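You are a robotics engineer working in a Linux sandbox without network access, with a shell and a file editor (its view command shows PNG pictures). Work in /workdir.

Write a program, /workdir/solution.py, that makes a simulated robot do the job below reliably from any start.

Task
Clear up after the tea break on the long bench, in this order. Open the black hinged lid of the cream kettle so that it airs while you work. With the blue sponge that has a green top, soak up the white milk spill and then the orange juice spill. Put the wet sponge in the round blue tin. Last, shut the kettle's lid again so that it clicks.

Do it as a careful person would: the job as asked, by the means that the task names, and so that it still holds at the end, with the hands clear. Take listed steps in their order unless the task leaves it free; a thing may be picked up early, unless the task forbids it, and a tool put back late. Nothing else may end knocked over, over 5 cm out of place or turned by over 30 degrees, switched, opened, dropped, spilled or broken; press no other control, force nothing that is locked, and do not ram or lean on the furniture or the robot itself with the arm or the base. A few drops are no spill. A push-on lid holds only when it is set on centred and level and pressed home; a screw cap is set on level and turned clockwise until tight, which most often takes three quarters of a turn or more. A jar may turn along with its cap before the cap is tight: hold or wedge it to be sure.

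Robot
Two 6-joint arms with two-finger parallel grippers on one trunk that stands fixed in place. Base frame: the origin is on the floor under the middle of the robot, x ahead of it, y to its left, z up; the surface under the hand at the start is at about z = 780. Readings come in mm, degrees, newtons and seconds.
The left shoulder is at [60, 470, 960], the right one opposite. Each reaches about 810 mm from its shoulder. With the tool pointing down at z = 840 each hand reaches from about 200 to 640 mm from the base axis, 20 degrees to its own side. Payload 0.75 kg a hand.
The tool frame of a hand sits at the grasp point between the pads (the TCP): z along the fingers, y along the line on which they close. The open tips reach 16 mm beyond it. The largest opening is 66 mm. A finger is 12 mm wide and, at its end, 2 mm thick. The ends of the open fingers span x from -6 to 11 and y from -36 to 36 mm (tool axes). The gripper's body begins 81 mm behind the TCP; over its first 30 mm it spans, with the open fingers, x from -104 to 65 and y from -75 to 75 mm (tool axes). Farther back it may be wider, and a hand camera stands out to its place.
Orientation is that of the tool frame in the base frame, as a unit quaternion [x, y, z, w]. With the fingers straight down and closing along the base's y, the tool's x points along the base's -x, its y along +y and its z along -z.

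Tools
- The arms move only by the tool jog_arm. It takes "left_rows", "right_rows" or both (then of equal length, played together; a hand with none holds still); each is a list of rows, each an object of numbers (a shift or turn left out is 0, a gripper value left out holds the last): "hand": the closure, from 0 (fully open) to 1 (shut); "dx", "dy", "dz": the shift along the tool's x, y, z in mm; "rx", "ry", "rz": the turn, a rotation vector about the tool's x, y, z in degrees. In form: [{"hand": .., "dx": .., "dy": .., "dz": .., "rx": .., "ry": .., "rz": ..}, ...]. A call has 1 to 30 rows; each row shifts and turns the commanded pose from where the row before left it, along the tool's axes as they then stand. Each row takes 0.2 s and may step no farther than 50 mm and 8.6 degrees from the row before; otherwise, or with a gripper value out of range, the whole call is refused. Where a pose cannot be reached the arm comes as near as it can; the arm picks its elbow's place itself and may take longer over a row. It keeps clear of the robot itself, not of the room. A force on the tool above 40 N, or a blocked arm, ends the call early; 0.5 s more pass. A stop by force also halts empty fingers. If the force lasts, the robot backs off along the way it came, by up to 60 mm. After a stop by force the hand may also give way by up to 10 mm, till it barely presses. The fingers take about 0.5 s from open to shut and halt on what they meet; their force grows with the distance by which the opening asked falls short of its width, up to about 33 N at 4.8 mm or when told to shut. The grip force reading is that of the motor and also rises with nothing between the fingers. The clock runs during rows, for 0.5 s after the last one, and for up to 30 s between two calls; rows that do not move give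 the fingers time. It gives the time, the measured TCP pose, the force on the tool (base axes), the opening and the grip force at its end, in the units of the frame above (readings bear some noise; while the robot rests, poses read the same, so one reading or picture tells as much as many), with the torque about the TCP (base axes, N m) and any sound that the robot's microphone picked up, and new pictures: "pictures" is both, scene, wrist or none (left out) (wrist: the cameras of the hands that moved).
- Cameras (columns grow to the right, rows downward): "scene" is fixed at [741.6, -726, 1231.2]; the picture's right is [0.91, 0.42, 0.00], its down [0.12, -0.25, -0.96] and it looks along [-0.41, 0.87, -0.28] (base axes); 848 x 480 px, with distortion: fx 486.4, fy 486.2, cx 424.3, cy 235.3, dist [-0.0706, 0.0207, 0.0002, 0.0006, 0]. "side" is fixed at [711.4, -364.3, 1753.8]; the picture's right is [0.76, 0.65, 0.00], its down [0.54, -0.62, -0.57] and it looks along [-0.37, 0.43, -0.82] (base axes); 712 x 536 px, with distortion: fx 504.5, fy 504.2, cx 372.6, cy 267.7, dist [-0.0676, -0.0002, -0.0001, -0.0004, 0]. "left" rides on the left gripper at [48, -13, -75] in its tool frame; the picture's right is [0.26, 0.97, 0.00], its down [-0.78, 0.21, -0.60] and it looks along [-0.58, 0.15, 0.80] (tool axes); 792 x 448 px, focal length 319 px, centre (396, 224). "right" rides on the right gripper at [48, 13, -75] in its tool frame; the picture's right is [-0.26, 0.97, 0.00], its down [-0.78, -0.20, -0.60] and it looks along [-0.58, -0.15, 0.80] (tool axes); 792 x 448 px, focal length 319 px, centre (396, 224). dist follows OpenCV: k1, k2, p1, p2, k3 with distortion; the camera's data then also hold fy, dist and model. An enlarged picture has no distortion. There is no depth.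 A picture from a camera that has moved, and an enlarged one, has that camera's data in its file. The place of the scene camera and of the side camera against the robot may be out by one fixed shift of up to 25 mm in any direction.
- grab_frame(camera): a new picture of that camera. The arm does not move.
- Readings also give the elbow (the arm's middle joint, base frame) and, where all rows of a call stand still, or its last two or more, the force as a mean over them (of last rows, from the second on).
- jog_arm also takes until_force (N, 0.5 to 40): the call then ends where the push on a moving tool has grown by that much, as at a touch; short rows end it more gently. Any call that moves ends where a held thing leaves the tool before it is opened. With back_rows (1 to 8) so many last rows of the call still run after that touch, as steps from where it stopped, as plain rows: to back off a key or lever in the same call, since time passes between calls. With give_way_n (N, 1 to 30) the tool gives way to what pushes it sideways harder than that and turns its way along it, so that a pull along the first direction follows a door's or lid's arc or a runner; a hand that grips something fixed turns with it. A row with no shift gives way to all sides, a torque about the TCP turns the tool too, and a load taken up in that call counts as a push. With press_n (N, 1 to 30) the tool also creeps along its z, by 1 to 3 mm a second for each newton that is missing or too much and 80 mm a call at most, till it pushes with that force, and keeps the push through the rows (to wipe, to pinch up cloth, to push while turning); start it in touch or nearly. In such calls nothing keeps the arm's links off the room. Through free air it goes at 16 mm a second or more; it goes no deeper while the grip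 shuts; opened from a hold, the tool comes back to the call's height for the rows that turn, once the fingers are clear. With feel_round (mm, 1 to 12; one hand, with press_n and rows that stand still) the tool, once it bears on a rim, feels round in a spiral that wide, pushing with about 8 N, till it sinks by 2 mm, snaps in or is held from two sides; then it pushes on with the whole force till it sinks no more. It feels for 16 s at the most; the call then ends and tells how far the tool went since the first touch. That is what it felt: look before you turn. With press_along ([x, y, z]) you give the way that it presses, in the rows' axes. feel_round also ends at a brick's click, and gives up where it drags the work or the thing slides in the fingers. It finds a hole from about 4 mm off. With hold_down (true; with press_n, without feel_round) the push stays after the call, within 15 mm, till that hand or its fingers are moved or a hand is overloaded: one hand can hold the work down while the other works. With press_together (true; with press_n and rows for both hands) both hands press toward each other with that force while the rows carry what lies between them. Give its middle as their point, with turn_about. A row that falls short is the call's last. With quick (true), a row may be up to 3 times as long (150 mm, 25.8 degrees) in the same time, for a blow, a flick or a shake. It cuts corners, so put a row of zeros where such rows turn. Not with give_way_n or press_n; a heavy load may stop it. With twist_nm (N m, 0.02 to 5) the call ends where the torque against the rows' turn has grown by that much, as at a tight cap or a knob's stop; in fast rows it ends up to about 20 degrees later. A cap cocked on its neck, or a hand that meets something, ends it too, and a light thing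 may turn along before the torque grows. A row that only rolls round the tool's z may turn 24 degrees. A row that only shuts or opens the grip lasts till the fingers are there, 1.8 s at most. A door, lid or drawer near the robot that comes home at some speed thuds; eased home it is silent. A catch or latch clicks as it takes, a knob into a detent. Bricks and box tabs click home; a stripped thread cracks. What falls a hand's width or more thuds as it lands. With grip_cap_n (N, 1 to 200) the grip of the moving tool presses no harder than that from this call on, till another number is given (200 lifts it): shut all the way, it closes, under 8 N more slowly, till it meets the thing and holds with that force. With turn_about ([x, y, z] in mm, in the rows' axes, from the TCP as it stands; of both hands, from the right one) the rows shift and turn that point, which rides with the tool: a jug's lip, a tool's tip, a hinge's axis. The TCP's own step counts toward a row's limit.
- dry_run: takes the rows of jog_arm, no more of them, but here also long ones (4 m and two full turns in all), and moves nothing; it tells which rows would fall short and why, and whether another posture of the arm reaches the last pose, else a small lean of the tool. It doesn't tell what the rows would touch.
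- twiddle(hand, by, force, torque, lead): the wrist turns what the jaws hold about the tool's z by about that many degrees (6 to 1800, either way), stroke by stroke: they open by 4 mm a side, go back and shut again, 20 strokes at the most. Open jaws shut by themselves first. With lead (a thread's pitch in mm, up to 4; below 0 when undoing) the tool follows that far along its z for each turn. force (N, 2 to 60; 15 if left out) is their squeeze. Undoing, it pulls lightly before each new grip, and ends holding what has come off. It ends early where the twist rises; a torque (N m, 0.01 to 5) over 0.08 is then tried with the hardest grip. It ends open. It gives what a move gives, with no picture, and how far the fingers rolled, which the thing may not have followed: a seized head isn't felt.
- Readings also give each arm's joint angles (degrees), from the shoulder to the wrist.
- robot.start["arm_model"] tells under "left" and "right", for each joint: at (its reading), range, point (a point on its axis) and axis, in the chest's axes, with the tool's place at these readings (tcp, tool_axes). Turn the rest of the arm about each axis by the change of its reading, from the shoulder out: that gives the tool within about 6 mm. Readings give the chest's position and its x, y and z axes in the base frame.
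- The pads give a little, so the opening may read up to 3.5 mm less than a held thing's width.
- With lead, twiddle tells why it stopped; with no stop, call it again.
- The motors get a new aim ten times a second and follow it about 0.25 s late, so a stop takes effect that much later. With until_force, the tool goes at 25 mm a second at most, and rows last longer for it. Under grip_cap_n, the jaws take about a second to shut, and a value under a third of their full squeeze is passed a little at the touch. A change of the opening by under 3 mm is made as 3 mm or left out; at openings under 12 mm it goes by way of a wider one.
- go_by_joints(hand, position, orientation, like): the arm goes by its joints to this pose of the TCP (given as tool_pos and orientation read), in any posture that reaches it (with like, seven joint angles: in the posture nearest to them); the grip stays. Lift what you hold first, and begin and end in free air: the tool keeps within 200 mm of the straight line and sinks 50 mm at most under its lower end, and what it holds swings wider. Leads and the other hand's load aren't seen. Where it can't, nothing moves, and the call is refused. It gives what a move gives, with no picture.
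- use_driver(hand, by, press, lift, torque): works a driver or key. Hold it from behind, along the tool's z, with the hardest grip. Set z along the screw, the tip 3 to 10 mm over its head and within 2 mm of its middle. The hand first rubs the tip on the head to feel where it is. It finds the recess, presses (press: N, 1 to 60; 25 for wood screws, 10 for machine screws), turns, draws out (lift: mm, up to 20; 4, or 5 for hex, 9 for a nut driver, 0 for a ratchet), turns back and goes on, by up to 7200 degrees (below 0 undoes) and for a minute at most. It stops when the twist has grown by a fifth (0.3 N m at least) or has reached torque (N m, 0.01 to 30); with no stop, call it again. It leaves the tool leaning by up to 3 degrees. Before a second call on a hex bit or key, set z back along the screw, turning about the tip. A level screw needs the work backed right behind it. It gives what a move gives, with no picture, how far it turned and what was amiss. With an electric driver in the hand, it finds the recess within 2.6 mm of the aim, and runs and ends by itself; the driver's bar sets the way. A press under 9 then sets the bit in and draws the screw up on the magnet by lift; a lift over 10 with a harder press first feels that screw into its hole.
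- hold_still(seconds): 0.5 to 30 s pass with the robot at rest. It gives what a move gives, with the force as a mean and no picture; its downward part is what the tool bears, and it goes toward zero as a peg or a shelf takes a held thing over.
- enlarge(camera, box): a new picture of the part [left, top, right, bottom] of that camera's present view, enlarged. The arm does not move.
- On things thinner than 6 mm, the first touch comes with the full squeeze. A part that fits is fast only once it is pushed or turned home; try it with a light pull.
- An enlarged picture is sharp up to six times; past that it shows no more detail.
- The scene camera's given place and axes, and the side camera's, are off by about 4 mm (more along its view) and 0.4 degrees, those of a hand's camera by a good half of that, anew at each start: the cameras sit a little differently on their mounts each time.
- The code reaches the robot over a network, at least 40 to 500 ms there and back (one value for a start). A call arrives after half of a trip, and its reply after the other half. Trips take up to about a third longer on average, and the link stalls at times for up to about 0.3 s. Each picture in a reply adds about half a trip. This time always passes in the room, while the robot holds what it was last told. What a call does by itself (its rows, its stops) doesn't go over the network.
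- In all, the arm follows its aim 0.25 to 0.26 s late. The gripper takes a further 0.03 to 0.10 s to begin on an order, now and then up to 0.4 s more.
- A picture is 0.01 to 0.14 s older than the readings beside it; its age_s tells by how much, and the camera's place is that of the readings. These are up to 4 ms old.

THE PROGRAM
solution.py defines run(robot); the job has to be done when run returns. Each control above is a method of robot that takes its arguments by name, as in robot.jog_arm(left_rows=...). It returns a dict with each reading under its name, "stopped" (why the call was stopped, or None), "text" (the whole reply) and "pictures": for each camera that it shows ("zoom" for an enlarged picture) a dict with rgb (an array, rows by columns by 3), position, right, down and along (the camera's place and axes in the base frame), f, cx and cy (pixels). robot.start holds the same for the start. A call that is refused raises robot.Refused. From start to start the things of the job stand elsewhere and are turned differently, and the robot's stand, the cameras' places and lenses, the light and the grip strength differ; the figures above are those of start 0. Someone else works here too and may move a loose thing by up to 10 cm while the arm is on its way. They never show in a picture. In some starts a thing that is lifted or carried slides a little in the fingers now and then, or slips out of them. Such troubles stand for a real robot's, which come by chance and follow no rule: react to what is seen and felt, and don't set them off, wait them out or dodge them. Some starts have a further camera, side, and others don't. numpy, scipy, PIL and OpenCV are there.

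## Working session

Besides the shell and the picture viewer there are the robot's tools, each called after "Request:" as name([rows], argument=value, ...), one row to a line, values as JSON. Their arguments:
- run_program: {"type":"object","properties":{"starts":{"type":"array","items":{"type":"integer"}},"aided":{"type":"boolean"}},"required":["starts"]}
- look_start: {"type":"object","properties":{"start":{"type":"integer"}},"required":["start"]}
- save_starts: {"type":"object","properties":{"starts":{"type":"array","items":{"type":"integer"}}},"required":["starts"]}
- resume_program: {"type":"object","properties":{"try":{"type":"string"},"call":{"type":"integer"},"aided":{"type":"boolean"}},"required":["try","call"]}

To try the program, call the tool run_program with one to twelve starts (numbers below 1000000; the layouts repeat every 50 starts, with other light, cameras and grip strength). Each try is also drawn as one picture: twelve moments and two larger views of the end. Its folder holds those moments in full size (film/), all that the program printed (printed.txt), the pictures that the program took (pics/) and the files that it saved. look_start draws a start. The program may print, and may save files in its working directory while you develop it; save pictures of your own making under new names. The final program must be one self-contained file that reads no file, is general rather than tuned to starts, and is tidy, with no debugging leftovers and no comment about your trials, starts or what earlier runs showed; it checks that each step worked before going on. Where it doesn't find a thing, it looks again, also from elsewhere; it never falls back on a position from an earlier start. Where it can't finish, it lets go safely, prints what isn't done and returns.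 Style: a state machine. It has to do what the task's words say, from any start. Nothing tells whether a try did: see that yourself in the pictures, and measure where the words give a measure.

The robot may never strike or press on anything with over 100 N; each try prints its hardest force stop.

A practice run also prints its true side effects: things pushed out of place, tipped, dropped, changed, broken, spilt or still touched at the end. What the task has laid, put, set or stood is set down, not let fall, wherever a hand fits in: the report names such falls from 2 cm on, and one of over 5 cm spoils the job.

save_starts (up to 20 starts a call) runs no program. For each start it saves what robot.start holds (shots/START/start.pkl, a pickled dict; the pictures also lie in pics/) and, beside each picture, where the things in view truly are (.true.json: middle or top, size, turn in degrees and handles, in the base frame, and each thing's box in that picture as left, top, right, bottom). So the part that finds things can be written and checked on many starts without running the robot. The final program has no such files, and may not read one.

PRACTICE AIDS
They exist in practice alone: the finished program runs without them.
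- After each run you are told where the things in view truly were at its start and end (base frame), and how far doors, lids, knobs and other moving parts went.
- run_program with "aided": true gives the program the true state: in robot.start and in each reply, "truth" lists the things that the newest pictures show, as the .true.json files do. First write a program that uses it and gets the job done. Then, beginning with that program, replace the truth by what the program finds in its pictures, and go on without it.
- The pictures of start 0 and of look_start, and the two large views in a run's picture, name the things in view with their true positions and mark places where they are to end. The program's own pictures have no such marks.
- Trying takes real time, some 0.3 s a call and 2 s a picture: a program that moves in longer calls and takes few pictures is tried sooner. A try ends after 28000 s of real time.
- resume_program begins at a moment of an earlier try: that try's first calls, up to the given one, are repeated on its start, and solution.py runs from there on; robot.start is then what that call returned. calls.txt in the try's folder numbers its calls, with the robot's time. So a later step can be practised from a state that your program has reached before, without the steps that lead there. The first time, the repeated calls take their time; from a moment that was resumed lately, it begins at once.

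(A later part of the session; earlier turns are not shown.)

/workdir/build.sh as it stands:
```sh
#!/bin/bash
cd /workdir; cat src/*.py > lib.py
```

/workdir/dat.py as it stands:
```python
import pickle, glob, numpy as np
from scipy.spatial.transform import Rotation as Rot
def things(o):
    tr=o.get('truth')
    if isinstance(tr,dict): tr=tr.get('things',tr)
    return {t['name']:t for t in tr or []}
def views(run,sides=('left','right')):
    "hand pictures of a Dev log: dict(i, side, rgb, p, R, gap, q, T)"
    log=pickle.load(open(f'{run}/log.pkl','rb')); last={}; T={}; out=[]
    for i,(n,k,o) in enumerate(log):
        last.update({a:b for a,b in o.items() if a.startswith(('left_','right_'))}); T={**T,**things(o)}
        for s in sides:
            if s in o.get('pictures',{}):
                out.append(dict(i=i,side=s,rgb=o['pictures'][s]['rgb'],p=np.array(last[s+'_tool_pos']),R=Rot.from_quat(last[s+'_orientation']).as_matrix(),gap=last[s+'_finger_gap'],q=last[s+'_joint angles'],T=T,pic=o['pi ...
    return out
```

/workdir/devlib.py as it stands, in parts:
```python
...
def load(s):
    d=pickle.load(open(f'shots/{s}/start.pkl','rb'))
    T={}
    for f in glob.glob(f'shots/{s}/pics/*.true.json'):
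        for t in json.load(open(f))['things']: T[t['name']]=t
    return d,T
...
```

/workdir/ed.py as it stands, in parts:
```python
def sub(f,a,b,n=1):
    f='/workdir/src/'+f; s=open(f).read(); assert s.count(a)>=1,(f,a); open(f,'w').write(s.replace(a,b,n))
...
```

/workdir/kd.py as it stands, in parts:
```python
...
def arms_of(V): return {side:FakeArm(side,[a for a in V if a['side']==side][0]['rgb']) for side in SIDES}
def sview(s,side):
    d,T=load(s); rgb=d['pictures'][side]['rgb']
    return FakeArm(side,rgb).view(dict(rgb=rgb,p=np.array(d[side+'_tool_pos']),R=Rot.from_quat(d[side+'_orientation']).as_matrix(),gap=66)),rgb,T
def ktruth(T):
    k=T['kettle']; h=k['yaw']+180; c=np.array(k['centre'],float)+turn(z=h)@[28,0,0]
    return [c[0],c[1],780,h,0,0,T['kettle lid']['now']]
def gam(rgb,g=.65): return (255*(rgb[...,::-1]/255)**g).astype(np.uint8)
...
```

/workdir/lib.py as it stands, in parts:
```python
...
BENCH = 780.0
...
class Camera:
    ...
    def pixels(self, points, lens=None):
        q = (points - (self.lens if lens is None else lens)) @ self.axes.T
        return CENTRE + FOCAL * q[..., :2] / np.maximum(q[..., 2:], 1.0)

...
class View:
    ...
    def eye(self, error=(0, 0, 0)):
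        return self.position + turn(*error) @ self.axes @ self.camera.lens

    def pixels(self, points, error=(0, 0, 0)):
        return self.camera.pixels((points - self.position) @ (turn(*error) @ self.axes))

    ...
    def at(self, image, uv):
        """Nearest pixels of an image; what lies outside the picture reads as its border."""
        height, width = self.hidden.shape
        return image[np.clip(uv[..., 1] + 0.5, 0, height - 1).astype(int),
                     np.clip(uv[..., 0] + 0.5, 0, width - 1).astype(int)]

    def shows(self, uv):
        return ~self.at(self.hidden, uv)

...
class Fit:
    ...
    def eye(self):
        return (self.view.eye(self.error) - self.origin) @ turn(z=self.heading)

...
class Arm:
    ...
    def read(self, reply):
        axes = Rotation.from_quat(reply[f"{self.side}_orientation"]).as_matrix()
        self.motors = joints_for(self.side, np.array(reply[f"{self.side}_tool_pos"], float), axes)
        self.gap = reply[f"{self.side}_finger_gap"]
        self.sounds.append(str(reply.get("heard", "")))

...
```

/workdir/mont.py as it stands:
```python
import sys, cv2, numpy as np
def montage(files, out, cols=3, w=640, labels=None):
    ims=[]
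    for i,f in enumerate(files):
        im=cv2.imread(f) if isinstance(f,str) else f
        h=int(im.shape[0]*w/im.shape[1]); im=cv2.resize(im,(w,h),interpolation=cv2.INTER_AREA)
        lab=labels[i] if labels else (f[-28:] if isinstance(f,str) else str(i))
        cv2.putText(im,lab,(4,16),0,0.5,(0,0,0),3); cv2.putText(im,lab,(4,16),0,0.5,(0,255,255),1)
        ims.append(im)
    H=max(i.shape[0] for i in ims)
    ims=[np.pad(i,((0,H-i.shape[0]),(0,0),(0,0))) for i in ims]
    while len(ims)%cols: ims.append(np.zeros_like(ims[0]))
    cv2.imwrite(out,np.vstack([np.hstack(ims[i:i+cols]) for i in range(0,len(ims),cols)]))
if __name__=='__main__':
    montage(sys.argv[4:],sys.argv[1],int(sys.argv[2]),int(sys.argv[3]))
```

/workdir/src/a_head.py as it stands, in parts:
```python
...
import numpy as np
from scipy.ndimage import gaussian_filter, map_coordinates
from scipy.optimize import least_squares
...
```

View /workdir/v/a.png

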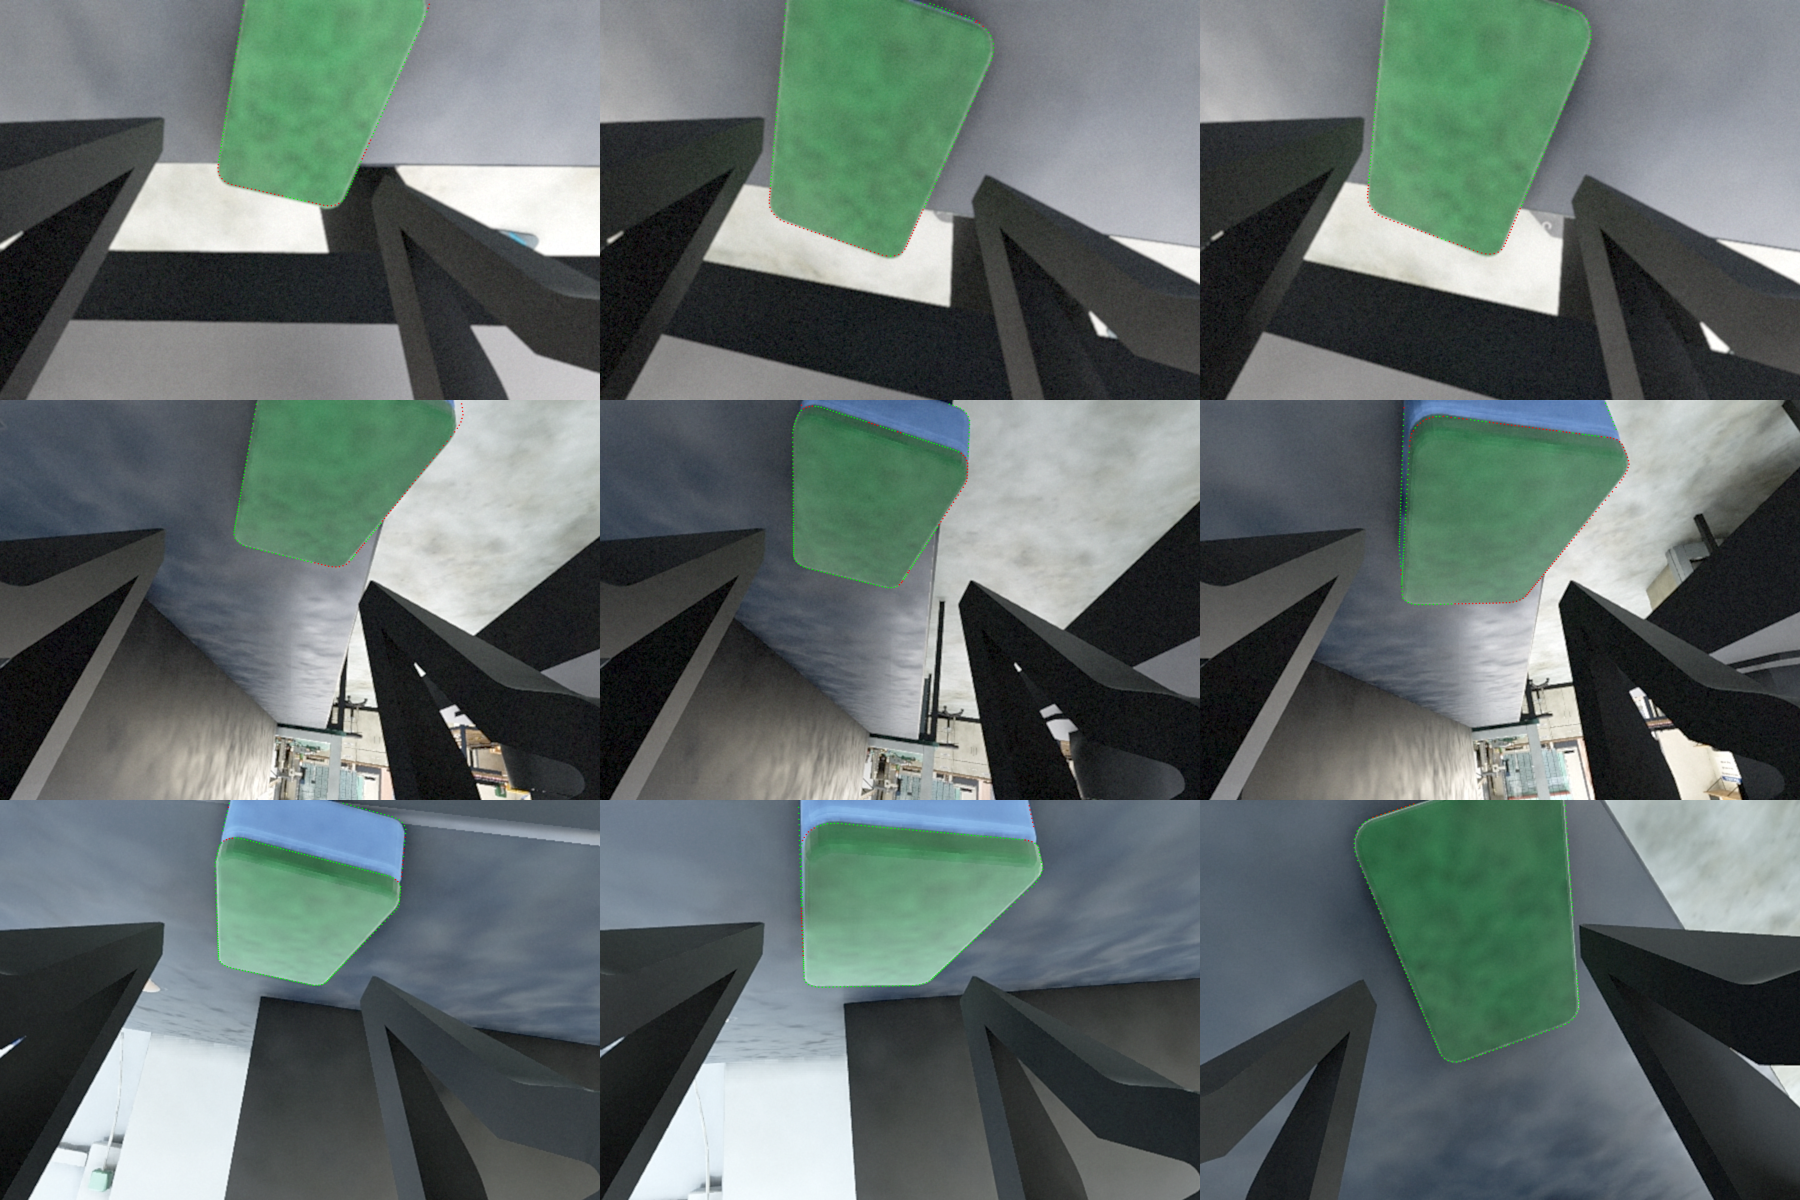

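```bash
cd /workdir && grep -E "stock|pick|TROUB" runs/018_start36/notes.txt | head -14 | cut -c1-200; grep -hE "low|tin " runs/01[68]_start*/notes.txt | grep -E "miss|tin " | cut -c1-200; cat > t16.py <<'E'
from kd import *
import sys
ims=[]
for run,ids in [(a.split(':')[0],[int(i) for i in a.split(':')[1].split(',')]) for a in sys.argv[1:]]:
    for v in views('runs/'+run):
        if v['i'] in ids:
            im=cv2.resize(gam(v['rgb'],.55),(600,340),interpolation=cv2.INTER_AREA); cv2.putText(im,f"{run[4:]} {v['i']} {v['side']}",(5,20),0,.6,(0,255,255),2); ims.append(im)
while len(ims)%3: ims.append(ims[0]*0)
cv2.imwrite('v/a.png',np.vstack([np.hstack(ims[k:k+3]) for k in range(0,len(ims),3)]))
E
python - <<'E'
from dat import *
print([(v['i'],v['side'][0]) for v in views('runs/018_start36')][:30])
E
```

```text
[27] 63s stock r {milk: [-6, 237], juice: [99, 388]} T [209 180] S [77 474] C [94 640] 
[29] 71s stock l {milk: [-5, 237], juice: [102, 388]} T [209 180] S [72 499] C None 
[29] 71s pick left 0 96.13 -1 40.00 
[30] 78s TROUBLE pick_sponge the left arm stopped in row 19 (left hand): the arm was blocked (hand on something outside); the commanded pose is now the measured one [389 244 796] 
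[32] 81s pick left 0 95.57 -1 40.00 
[33] 86s TROUBLE pick_sponge the left arm stopped in row 8 (left hand): the force on the tool passed its limit at 52 N (the readings are from after the stop); the commanded pose is now the measured on
[35] 89s pick left 0 96.09 -1 40.00 
[36] 92s TROUBLE pick_sponge the left arm stopped in row 5 (left hand): the force on the tool passed its limit at 59 N (the readings are from after the stop); the commanded pose is now the measured on
[39] 97s pick left 0 95.57 -1 40.00 
[43] 106s TROUBLE pick_sponge the left arm stopped in row 4 (left hand): the force on the tool passed its limit at 46 N (the readings are from after the stop); the commanded pose is now the measured o
[48] 114s pick left 0 95.32 -1 40.00 
[52] 123s TROUBLE pick_sponge the left arm stopped in row 4 (left hand): the force on the tool passed its limit at 43 N (the readings are from after the stop); the commanded pose is now the measured o
[57] 130s pick left 0 95.76 -1 40.00 
[58] 134s TROUBLE pick_sponge the left arm stopped in row 9 (left hand): the force on the tool passed its limit at 55 N (the readings are from after the stop); the commanded pose is now the measured o
[109] 292s tin [646.2 -161.9 780 ] [645 -167 822] 13.56 [42.1 57.3 48.9 -47.8 62.8 -95.7] 
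[115] 311s low [645.3 -161.6 780 ] miss [0.5 -0.4 2.6] aim [622.4 -151.6 840.2] [627 -161 836] 
[79] 198s tin [541.9 -208.5 780 ] [543 -211 822] 24.32 [16.9 43.2 72 35.5 64.1 54.3] 
[87] 216s low [543.9 -206.2 780 ] miss [1 0.8 3.5] aim [545.4 -203.5 832 ] [546 -199 825] 
[62] 156s tin [615 -10.7 780 ] [622 -26 822] 23.80 [-43.3 61.4 39.7 11.2 40.2 160.7] 
[67] 172s low [614.6 -16.1 780 ] miss [2.7 -0.9 3.5] aim [605 -11.4 832.8] [610 -17 831] 
[93] 254s tin [636.8 -221.3 780 ] [636 -227 822] 16.45 [22.3 41.8 70.6 4.3 40.1 -36 ] 
[98] 270s low [636.5 -223.9 780 ] miss [1.6 0.2 4.6] aim [632.8 -231.9 831.4] [633 -232 835] 
[143] 319s tin [705 -106.5 780 ] [681 -94 822] 16.20 [33.8 61.5 36.2 -18.5 48.6 -150.5] 
[147] 331s tin [684.8 -75.8 780 ] [681 -94 822] 16.91 [35.2 62.4 33.3 -10 51.1 -161.2] 
[152] 345s low [686.1 -76.4 780 ] miss [0.7 -0.3 3.5] aim [660.7 -85 829.3] [650 -104 837] 
[95] 253s tin [678.8 -295.7 780 ] [682 -306 822] 19.65 [24.8 56.8 46.2 -26.7 65.2 -112.5] 
[101] 272s low [682.1 -302.8 780 ] miss [0.3 -0.4 -1.5] aim [666.1 -293.5 817.4] [671 -293 817] 
[(0, 'l'), (0, 'r'), (3, 'r'), (5, 'r'), (7, 'r'), (14, 'r'), (16, 'r'), (20, 'r'), (24, 'r'), (27, 'r'), (29, 'l'), (32, 'l'), (35, 'l'), (39, 'l'), (42, 'l'), (48, 'l'), (51, 'l'), (57, 'l'), (61, 'l'), (64, 'l'), (70, 'l'), (73, 'l'), (79, 'l'), (82, 'l'), (85, 'l'), (88, 'l'), (91, 'l'), (97, 'l'), (100, 'l'), (106, 'l')]
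```

```bash
cd /workdir && python t16.py 018_start36:0,27,29,32,35 018_start30:0,32,34,36,38 018_start14:30,32,34 018_start28:34
```

```text
(no output)
```

View /workdir/v/a.png

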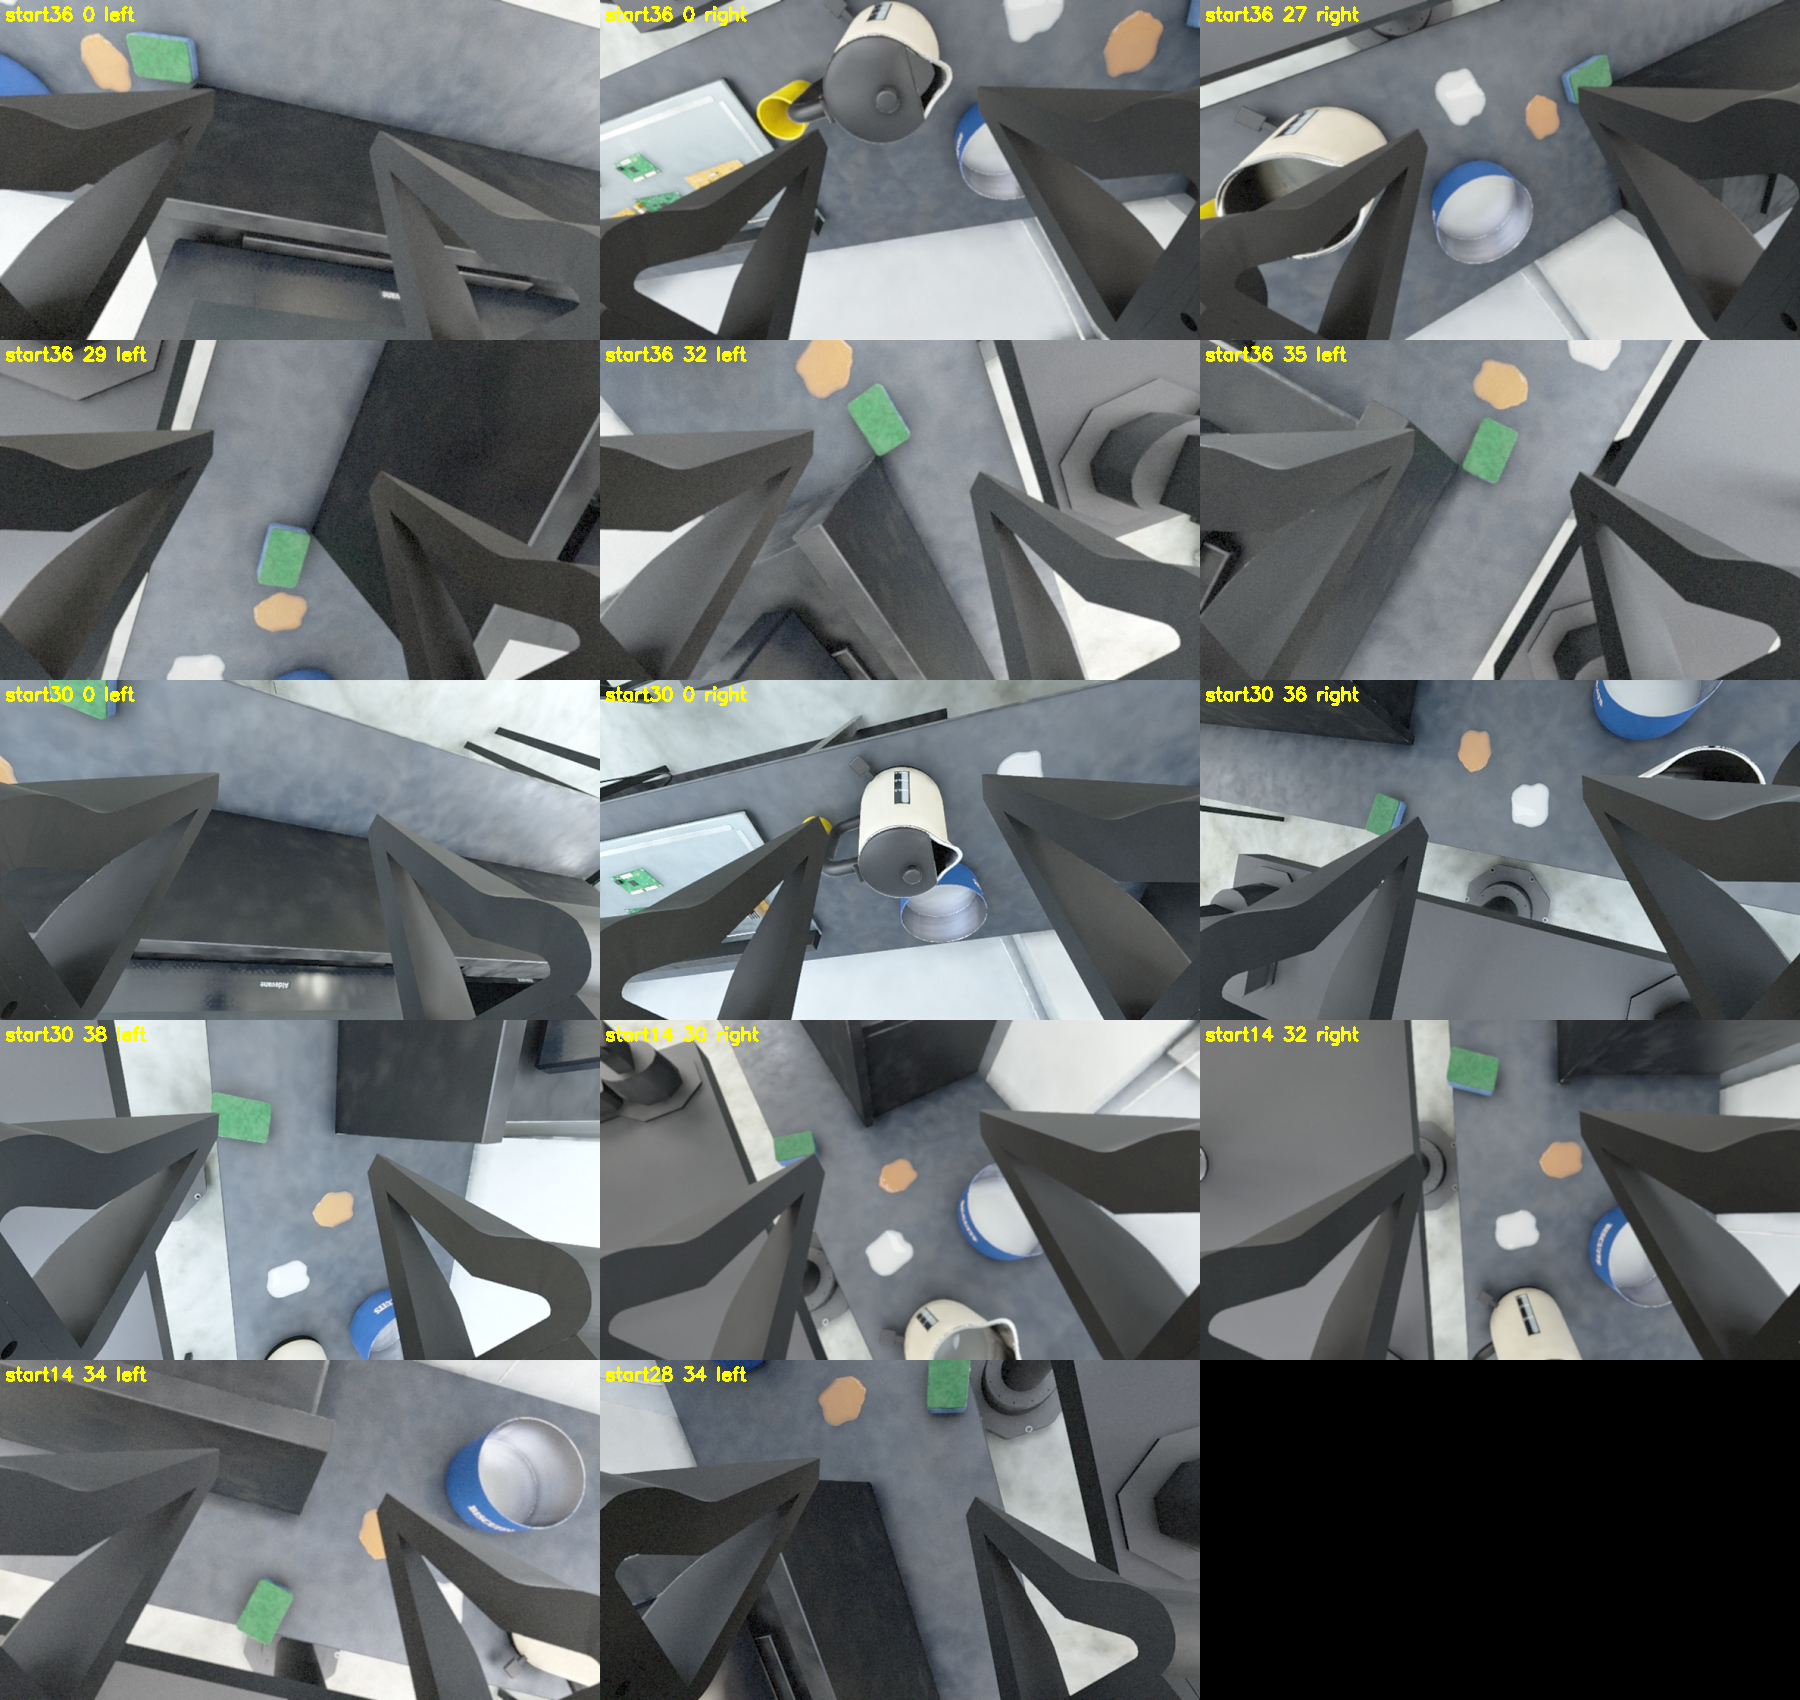

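```bash
cd /workdir && cat devlib.py | head -30; cat > t17.py <<'E'
from kd import *
ims=[]
for s in (36,30):
    d,T=load(s); K=np.array(ktruth(T)[:3])
    for cam in ('scene','side'):
        if cam not in d['pictures']: continue
        p=d['pictures'][cam]
        def px(P):
            q=(np.array(P,float)-p['position']); x,y,z=q@p['right'],q@p['down'],q@p['along']; x/=z;y/=z; r=x*x+y*y; k=p['dist']; f=1+k[0]*r+k[1]*r*r
            return np.array([p['cx']+p['f']*x*f,p['cy']+p.get('fy',p['f'])*y*f])
        Z=4; im=cv2.resize(gam(p['rgb'],.5),None,fx=Z,fy=Z,interpolation=cv2.INTER_CUBIC)
        C=K+[95,545,0]
        for P in [C+[0,0,h] for h in range(0,351,50)]+[C+[a,0,h] for a in range(50,351,50) for h in (0,300)]+[C+[0,a,h] for a in range(50,351,50) for h in (0,300)]+[np.array(T['sponge']['centre'])+[0,0,16]]:
            cv2.circle(im,np.int32((px(P)+.5)*Z),3,(0,0,255),-1)
        u,v=np.int32(px(C+[60,40,170])*Z); im=np.pad(im,((600,600),(600,600),(0,0))); ims.append(im[v+600-450:v+600+450,u+600-300:u+600+300])
cv2.imwrite('v/a.png',np.hstack(ims[:3]))
E
python t17.py
```

```text
import pickle, json, glob, os, numpy as np, cv2
def load(s):
    d=pickle.load(open(f'shots/{s}/start.pkl','rb'))
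    T={}
    for f in glob.glob(f'shots/{s}/pics/*.true.json'):
        for t in json.load(open(f))['things']: T[t['name']]=t
    return d,T
def proj(c,P):
    P=np.asarray(P,float)-c['position']
    x=P@np.array(c['right']); y=P@np.array(c['down']); z=P@np.array(c['along'])
    z=np.where(z>1,z,np.nan)
    x=x/z;y=y/z
    if 'dist' in c:
        k1,k2,p1,p2,k3=c['dist']; r2=x*x+y*y
        r2=np.where(r2<2.0,r2,np.nan)
        g=1+k1*r2+k2*r2*r2+k3*r2**3
        x,y=x*g+2*p1*x*y+p2*(r2+2*x*x), y*g+p1*(r2+2*y*y)+2*p2*x*y
    return np.stack([c['f']*x+c['cx'],c.get('fy',c['f'])*y+c['cy']],-1)
def ortho(c,z,x0=0,x1=900,y0=-600,y1=600,res=2,grid=True):
    X,Y=np.meshgrid(np.arange(x1,x0,-res),np.arange(y1,y0,-res),indexing='ij')
    uv=np.nan_to_num(proj(c,np.stack([X,Y,np.full_like(X,z)],-1)),nan=-10).astype(np.float32)
    im=cv2.remap(np.ascontiguousarray(c['rgb'][...,::-1]),uv[...,0],uv[...,1],cv2.INTER_LINEAR)
    if grid:
        for x in range(int(np.ceil(x0/100))*100,int(x1),100):
            r=int((x1-x)/res); im[min(r,len(im)-1),::4]=(0,255,0); cv2.putText(im,str(x),(2,r),0,0.4,(0,255,255))
        for y in range(int(np.ceil(y0/100))*100,int(y1),100):
            r=int((y1-y)/res); im[::4,min(r,im.shape[1]-1)]=(0,255,0); cv2.putText(im,str(y),(r,30),0,0.4,(0,255,255))
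    return im
```

View /workdir/v/a.png

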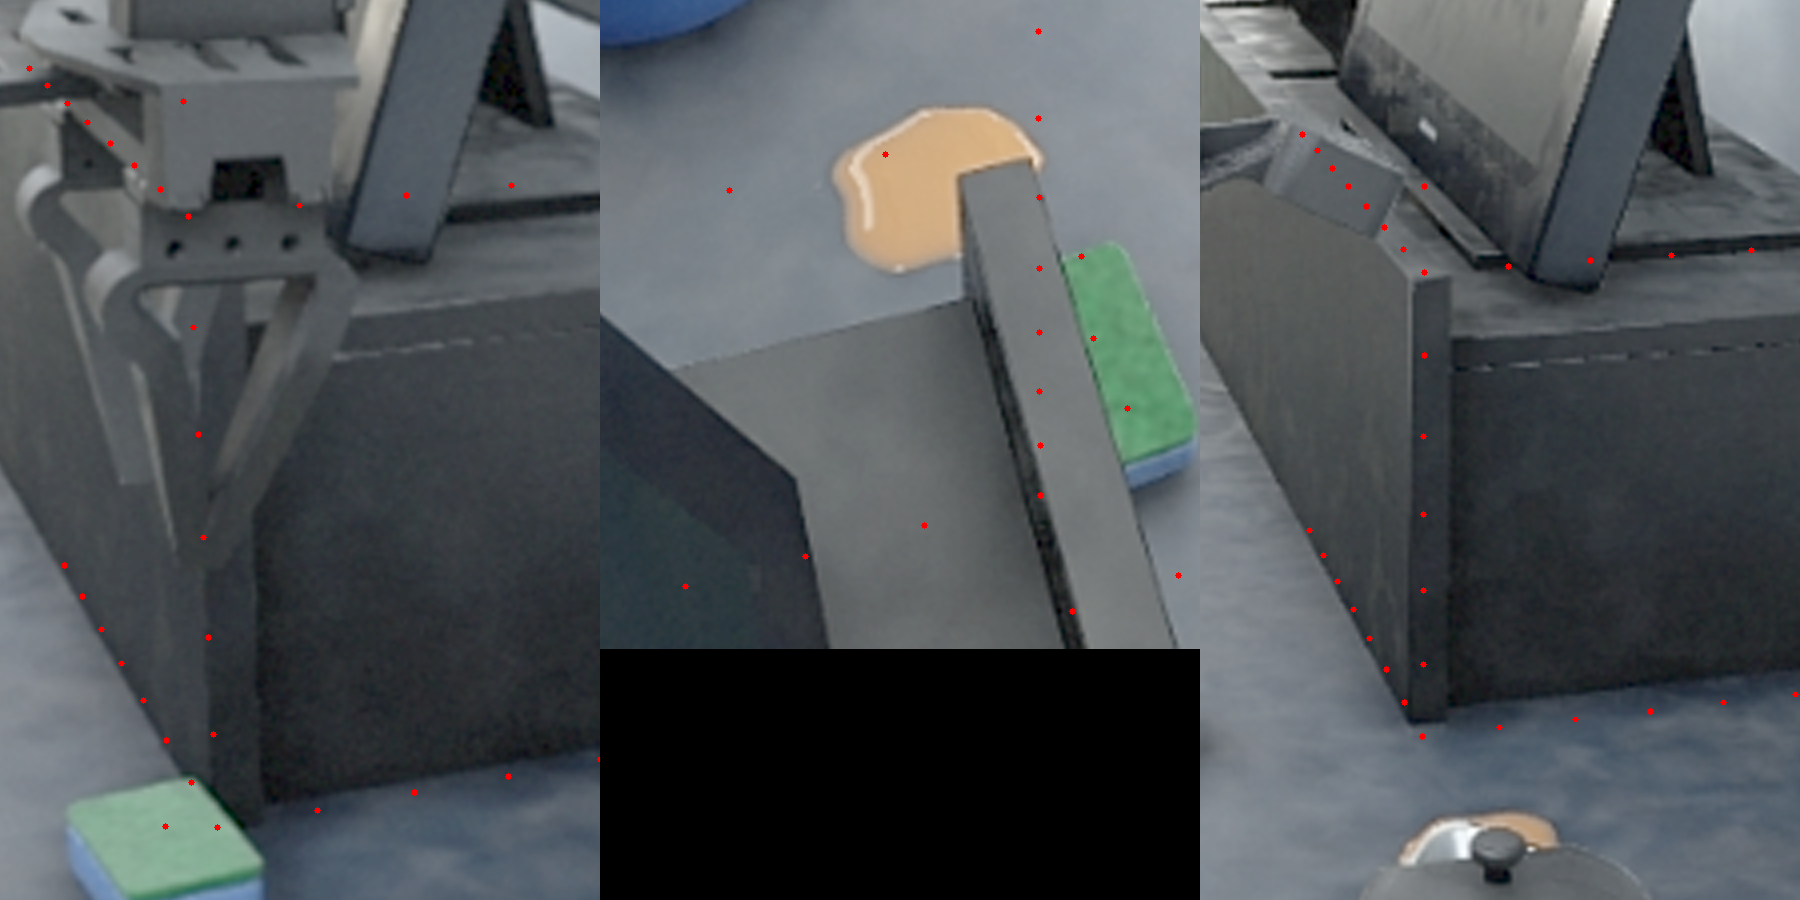

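```bash
cd /workdir && grep -E "wipe|residue" runs/01[68]_start*/notes.txt | sed 's/notes.txt//; s/runs.//' | cut -c1-120; cat ed.py; cat > t18.py <<'E'
from kd import *
def cabinet_corner(view, error=(0, 0, 0), level=BENCH):
    step = 3.0
    x, y = np.meshgrid(np.arange(300, 700, step), np.arange(-50, 700, step), indexing="ij")
    cells = np.stack([x, y, np.full(x.shape, level)], -1)
    uv = view.pixels(cells, error)
    shown = view.shows(uv) & ~view.at(view.bright | view.green | view.blue | view.orange, uv)
    tone = np.log(view.at(view.grey, uv) + 6)
    return x,y,shown,tone
import glob
ims=[]
for s in (0,3,7,14,21,28,30,36,37,12):
    view,rgb,T=sview(s,'left'); K=ktruth(T)
    x,y,shown,tone=cabinet_corner(view)
    out=[]
    for dy in (560,620,700,800):
        P=np.array([[K[0]+95+d,K[1]+dy,780] for d in (-60,-30,30,60)]); uv=view.pixels(P)
        out.append(np.where(view.shows(uv),view.at(view.grey,uv),0).astype(int))
    print(s,*out,'p35',int(np.percentile(view.grey[~view.hidden],35)))
E
python t18.py
```

```text
016_start0/:[67] 167s wipe milk [374.3 -18.3 780 ] -57.23 39.00 
016_start0/:[70] 187s wiped 39.40 -2.22 [343 -25 796] 
016_start0/:[73] 193s residue 0 
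016_start0/:[74] 195s wipe juice [479.3 132.9 780 ] -38.80 39.00 
016_start0/:[77] 211s wiped 39.40 0.51 [459 112 797] 
016_start0/:[81] 221s residue 0 
016_start12/:[39] 94s wipe milk [323.2 -19.1 780 ] -81.71 34.66 
016_start12/:[42] 110s wiped 38.50 -5.20 [288 -13 796] 
016_start12/:[45] 115s residue 0 
016_start12/:[46] 116s wipe juice [430.6 127.4 780 ] -42.75 39.00 
016_start12/:[49] 131s wiped 38.30 -0.47 [402 108 797] 
016_start12/:[52] 137s residue 0 
016_start21/:[46] 104s wipe milk [364.4 40.5 780 ] -34.67 38.67 
016_start21/:[49] 123s wiped 33.00 -0.99 [334 21 797] 
016_start21/:[53] 132s residue 0 
016_start21/:[54] 133s wipe juice [471.7 196.5 780 ] -43.59 38.83 
016_start21/:[57] 147s wiped 33.00 -1.54 [455 185 796] 
016_start21/:[61] 155s residue 0 
018_start14/:[76] 190s wipe milk [376.7 -164.1 780 ] -25.99 37.83 
018_start14/:[80] 213s wiped 23.80 -4.95 [340 -199 814] 
018_start14/:[84] 222s residue 0 23.80 [-3.9 -0.1 -6.4] 
018_start14/:[85] 224s wipe juice [479.5 -17.3 780 ] 47.18 39.00 
018_start14/:[89] 245s wiped 23.80 -5.98 [505 -58 812] 
018_start14/:[92] 252s residue 0 23.80 [-8 -0.1 -4.1] 
018_start28/:[59] 110s wipe milk [449.2 -29.9 780 ] -52.10 39.00 
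018_start28/:[62] 129s wiped 26.20 -0.23 [395 -33 812] 
018_start28/:[65] 135s residue 3 26.20 [4.9 -12.8 -21.3] 
018_start28/:[66] 136s wipe juice [573.5 109.7 780 ] -15.05 38.67 
018_start28/:[69] 152s wiped 26.20 -0.17 [526 76 812] 
018_start28/:[72] 158s residue 96 26.00 [6.3 -12.2 -22.7] 
018_start28/:[73] 159s wipe juice [573.2 111.7 780 ] -4.92 31.47 
018_start28/:[77] 177s wiped 26.20 -0.46 [530 70 812] 
018_start28/:[80] 184s residue 17 26.00 [6.7 -10.9 -23.7] 
018_start28/:[81] 185s wipe juice [573.2 112 780 ] -4.90 30.18 
018_start28/:[85] 204s wiped 26.00 0.13 [529 70 812] 
018_start28/:[88] 211s residue 0 26.00 [6.3 -10.7 -22.2] 
018_start30/:[55] 128s wipe milk [411.8 -122.3 780 ] -59.29 25.87 
018_start30/:[58] 146s wiped 54.10 -5.29 [383 -128 798] 
018_start30/:[61] 153s residue 0 54.10 [-12.2 6.6 1.8] 
018_start30/:[62] 154s wipe juice [514.1 32.5 780 ] -13.93 38.50 
018_start30/:[65] 170s wiped 54.10 2.37 [505 12 804] 
018_start30/:[68] 176s residue 224 54.10 [-5.8 -1.9 -0.6] 
018_start30/:[69] 177s wipe juice [515 29.7 780 ] -14.06 38.50 
018_start30/:[72] 192s wiped 54.10 -2.59 [506 12 799] 
018_start30/:[75] 199s residue 0 54.10 [-7.6 -1.6 0.4] 
def sub(f,a,b,n=1):
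    f='/workdir/src/'+f; s=open(f).read(); assert s.count(a)>=1,(f,a); open(f,'w').write(s.replace(a,b,n))
def between(f,a,b,new):
    f='/workdir/src/'+f; s=open(f).read(); i=s.index(a); j=s.index(b,i); open(f,'w').write(s[:i]+new+s[j:])
0 [91 86  0  0] [80  0  0 15] [88 72 15 16] [83 76 16 15] p35 50
3 [129 123  24   0] [118  85   0   0] [111  96  22  23] [110  88  25  23] p35 55
7 [45  5  0  0] [52 12  0  0] [41 10  0  0] [40 14  0  0] p35 68
14 [107  84   0   0] [99 82  0  0] [84  0  0  0] [89 85 21 16] p35 51
21 [0 0 0 5] [0 0 0 0] [51  0  0  0] [48 34  0  0] p35 62
28 [0 0 5 7] [0 0 0 0] [0 0 0 0] [45  0  0  0] p35 54
30 [84  0  0  0] [0 0 0 0] [ 0  0 14 14] [82 62 16 18] p35 62
36 [58 75  0  0] [96 83 17 18] [92 83 20 17] [90 84 22 21] p35 46
37 [75 49  0  0] [93 70 17 19] [90 48 19 18] [72 17 25 22] p35 46
12 [93 82  0  0] [94 81 19 16] [87 87 20 22] [91 85 18 19] p35 45
```

```bash
cd /workdir && python - <<'E'
from ed import *
s=open('src/g_tin.py').read(); i=s.index("def cabinet_corner")
s=s[:i]+'''def cabinet_corner(view, error=(0, 0, 0), level=BENCH):
    """Where the foot of the black cabinet's front begins, and whether the view shows that end; None without a front."""
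    step, strip, run = 3.0, 7, 40
    x, y = np.meshgrid(np.arange(view.eye()[0] + 50, 700, step), np.arange(-50, 750, step), indexing="ij")
    uv = view.pixels(np.stack([x, y, np.full(x.shape, level)], -1), error)
    shown = view.shows(uv) & ~view.at(view.bright | view.green | view.blue | view.orange, uv)
    share, tone = (uniform_filter1d(a, strip, 0, origin=-(strip // 2)) for a in (1.0 * shown, shown * np.log(view.at(view.grey, uv) + 6)))
    tone = np.where(share > 0.5, tone / np.maximum(share, 0.5), np.nan)
    before, behind = tone[:-strip], tone[strip:]
    drop = np.nan_to_num(before - behind)
    front = uniform_filter1d(drop * (drop > 0.4), run, 1, mode="constant")
    i, j = np.unravel_index(front.argmax(), front.shape)
    if front[i, j] < 0.2:
        return None, False
    stretch = (drop[i] > 0.4) & (abs(np.arange(len(drop[i])) - j) <= run / 2)
    votes = np.nan_to_num(np.sign(np.median((before + behind)[i, stretch]) / 2 - behind[i]))
    j = np.flatnonzero(stretch)[-1] - np.cumsum(votes[np.flatnonzero(stretch)[-1]::-1]).argmax()
    i = drop[:, j:j + run].clip(0).sum(1).argmax()
    return np.array([x[i + strip, j], y[i, j]]) - step / 2, (votes[max(j - 10, 0):j] < 0).sum() > 6
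'''
open('src/g_tin.py','w').write(s)
sub('a_head.py','gaussian_filter, map_coordinates','gaussian_filter, map_coordinates, uniform_filter1d')
E
./build.sh; cat > t18.py <<'E'
from kd import *
import glob
out=[]
for s in range(40):
    view,rgb,T=sview(s,'left'); K=np.array(ktruth(T)[:2]); c,sure=cabinet_corner(view)
    out.append(f"{s}:{None if c is None else (c-K).round().astype(int)}{'!' if sure else ''}")
print(' '.join(out))
for run in sorted(glob.glob('runs/01[2368]_*')):
    try: V=views(run)
    except Exception: continue
    A=arms_of(V); K=np.array(ktruth(V[0]['T'])[:2]); out=[]
    for v in V[2:]:
        if v['p'][2]>1070 and v['gap']>60 and v['p'][1]>-150 and v['i']<70:
            view=A[v['side']].view(v); c,sure=cabinet_corner(view)
            out.append(f"{v['i']}{v['side'][0]}{int(view.eye()[0]-K[0])}:{None if c is None else (c-K).round().astype(int)}{'!' if sure else ''}")
    print(run[5:],' '.join(out[:9]))
E
python t18.py
```

```text
0:[ 96 622] 1:[ 84 502]! 2:[113 656] 3:[ 87 570]! 4:[ 89 532]! 5:[100 694] 6:[113 672] 7:[ 55 528] 8:[ 94 556]! 9:[ 92 644] 10:[ 96 542]! 11:[ 94 504] 12:[ 91 508]! 13:[ 81 528]! 14:[ 90 516]! 15:[ 78 536] 16:[ 91 668] 17:[ 95 534] 18:[ 99 466]! 19:[ 78 566]! 20:[ 78 840] 21:[ 69 866] 22:None 23:[131 786] 24:[ 67 854] 25:[ 89 508] 26:[ 70 736] 27:[ 80 670] 28:[ 69 508]! 29:[105 706] 30:[ 84 706] 31:[100 544]! 32:None 33:[104 672] 34:[116 610] 35:[ 85 536]! 36:[100 616] 37:[ 84 526] 38:[ 90 674] 39:[102 622]
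012_start14 
012_start2 
012_start36 
013_start14 
013_start17 
013_start2 
013_start30 
013_start36 
013_start9 
016_start0 29r-109:[ 65 766] 31r-143:None 33r-169:None 37l-1:[ 83 538]! 43l-33:[ 87 532] 49l-14:[ 82 542]!
016_start12 28r-85:[104 608] 30l-12:[ 75 530]! 45r-85:[113 620] 52r-85:[-16 434]! 65r39:None
016_start21 35l7:[ 89 548]! 53r-24:None 61r-36:None 65r-141:None
018_start14 32r-91:[ 95 522]! 34l15:[ 85 534]! 58l-62:[ 79 522]! 59l-62:[ 76 522]! 61r-112:None 63r-7:[ 83 508]! 64l-62:[ 76 522]! 66r18:[100 498]!
018_start28 34l-54:[102 512]! 42l-58:[ 83 524]! 50l-130:[ 59 514]!
018_start30 33r-183:[105 536]! 38l-117:[ 45 532]! 46l-136:[ 47 506]!
018_start36 27r-89:[ 94 658] 29l-57:[117 544] 32l7:[ 89 566] 35l37:None 39l58:None 48l22:[ 92 556]! 57l46:[194 724]! 61l33:None
```

```bash
cd /workdir && python - <<'E'
from kd import *
ims=[]
for s in (22,32,20,7,18,28):
    view,rgb,T=sview(s,'left'); K=np.array(ktruth(T)[:3]); im=gam(rgb,.55).copy()
    for P in [K+[93,545+a,0] for a in range(0,300,25)]: cv2.circle(im,np.int32(view.pixels(P)),2,(0,0,255),-1)
    c,sure=cabinet_corner(view)
    if c is not None: cv2.circle(im,np.int32(view.pixels(np.r_[c,780])),4,(0,255,0),-1)
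    print(s,view.position,K); ims.append(cv2.resize(im,(600,340),interpolation=cv2.INTER_AREA))
cv2.imwrite('v/a.png',np.vstack([np.hstack(ims[k:k+3]) for k in (0,3)]))
E
```

```text
22 [ 265.5  118.1 1160.3] [ 380. -204.  780.]
32 [ 264.3  120.5 1161.1] [ 380. -204.  780.]
20 [ 275.1   94.  1160.3] [ 380. -204.  780.]
7 [ 264.1  120.  1160.5] [ 330. -153.  780.]
18 [ 300.8  469.5 1158.6] [ 330. -254.  780.]
28 [ 277.6   86.4 1160.3] [ 430. -254.  780.]
```

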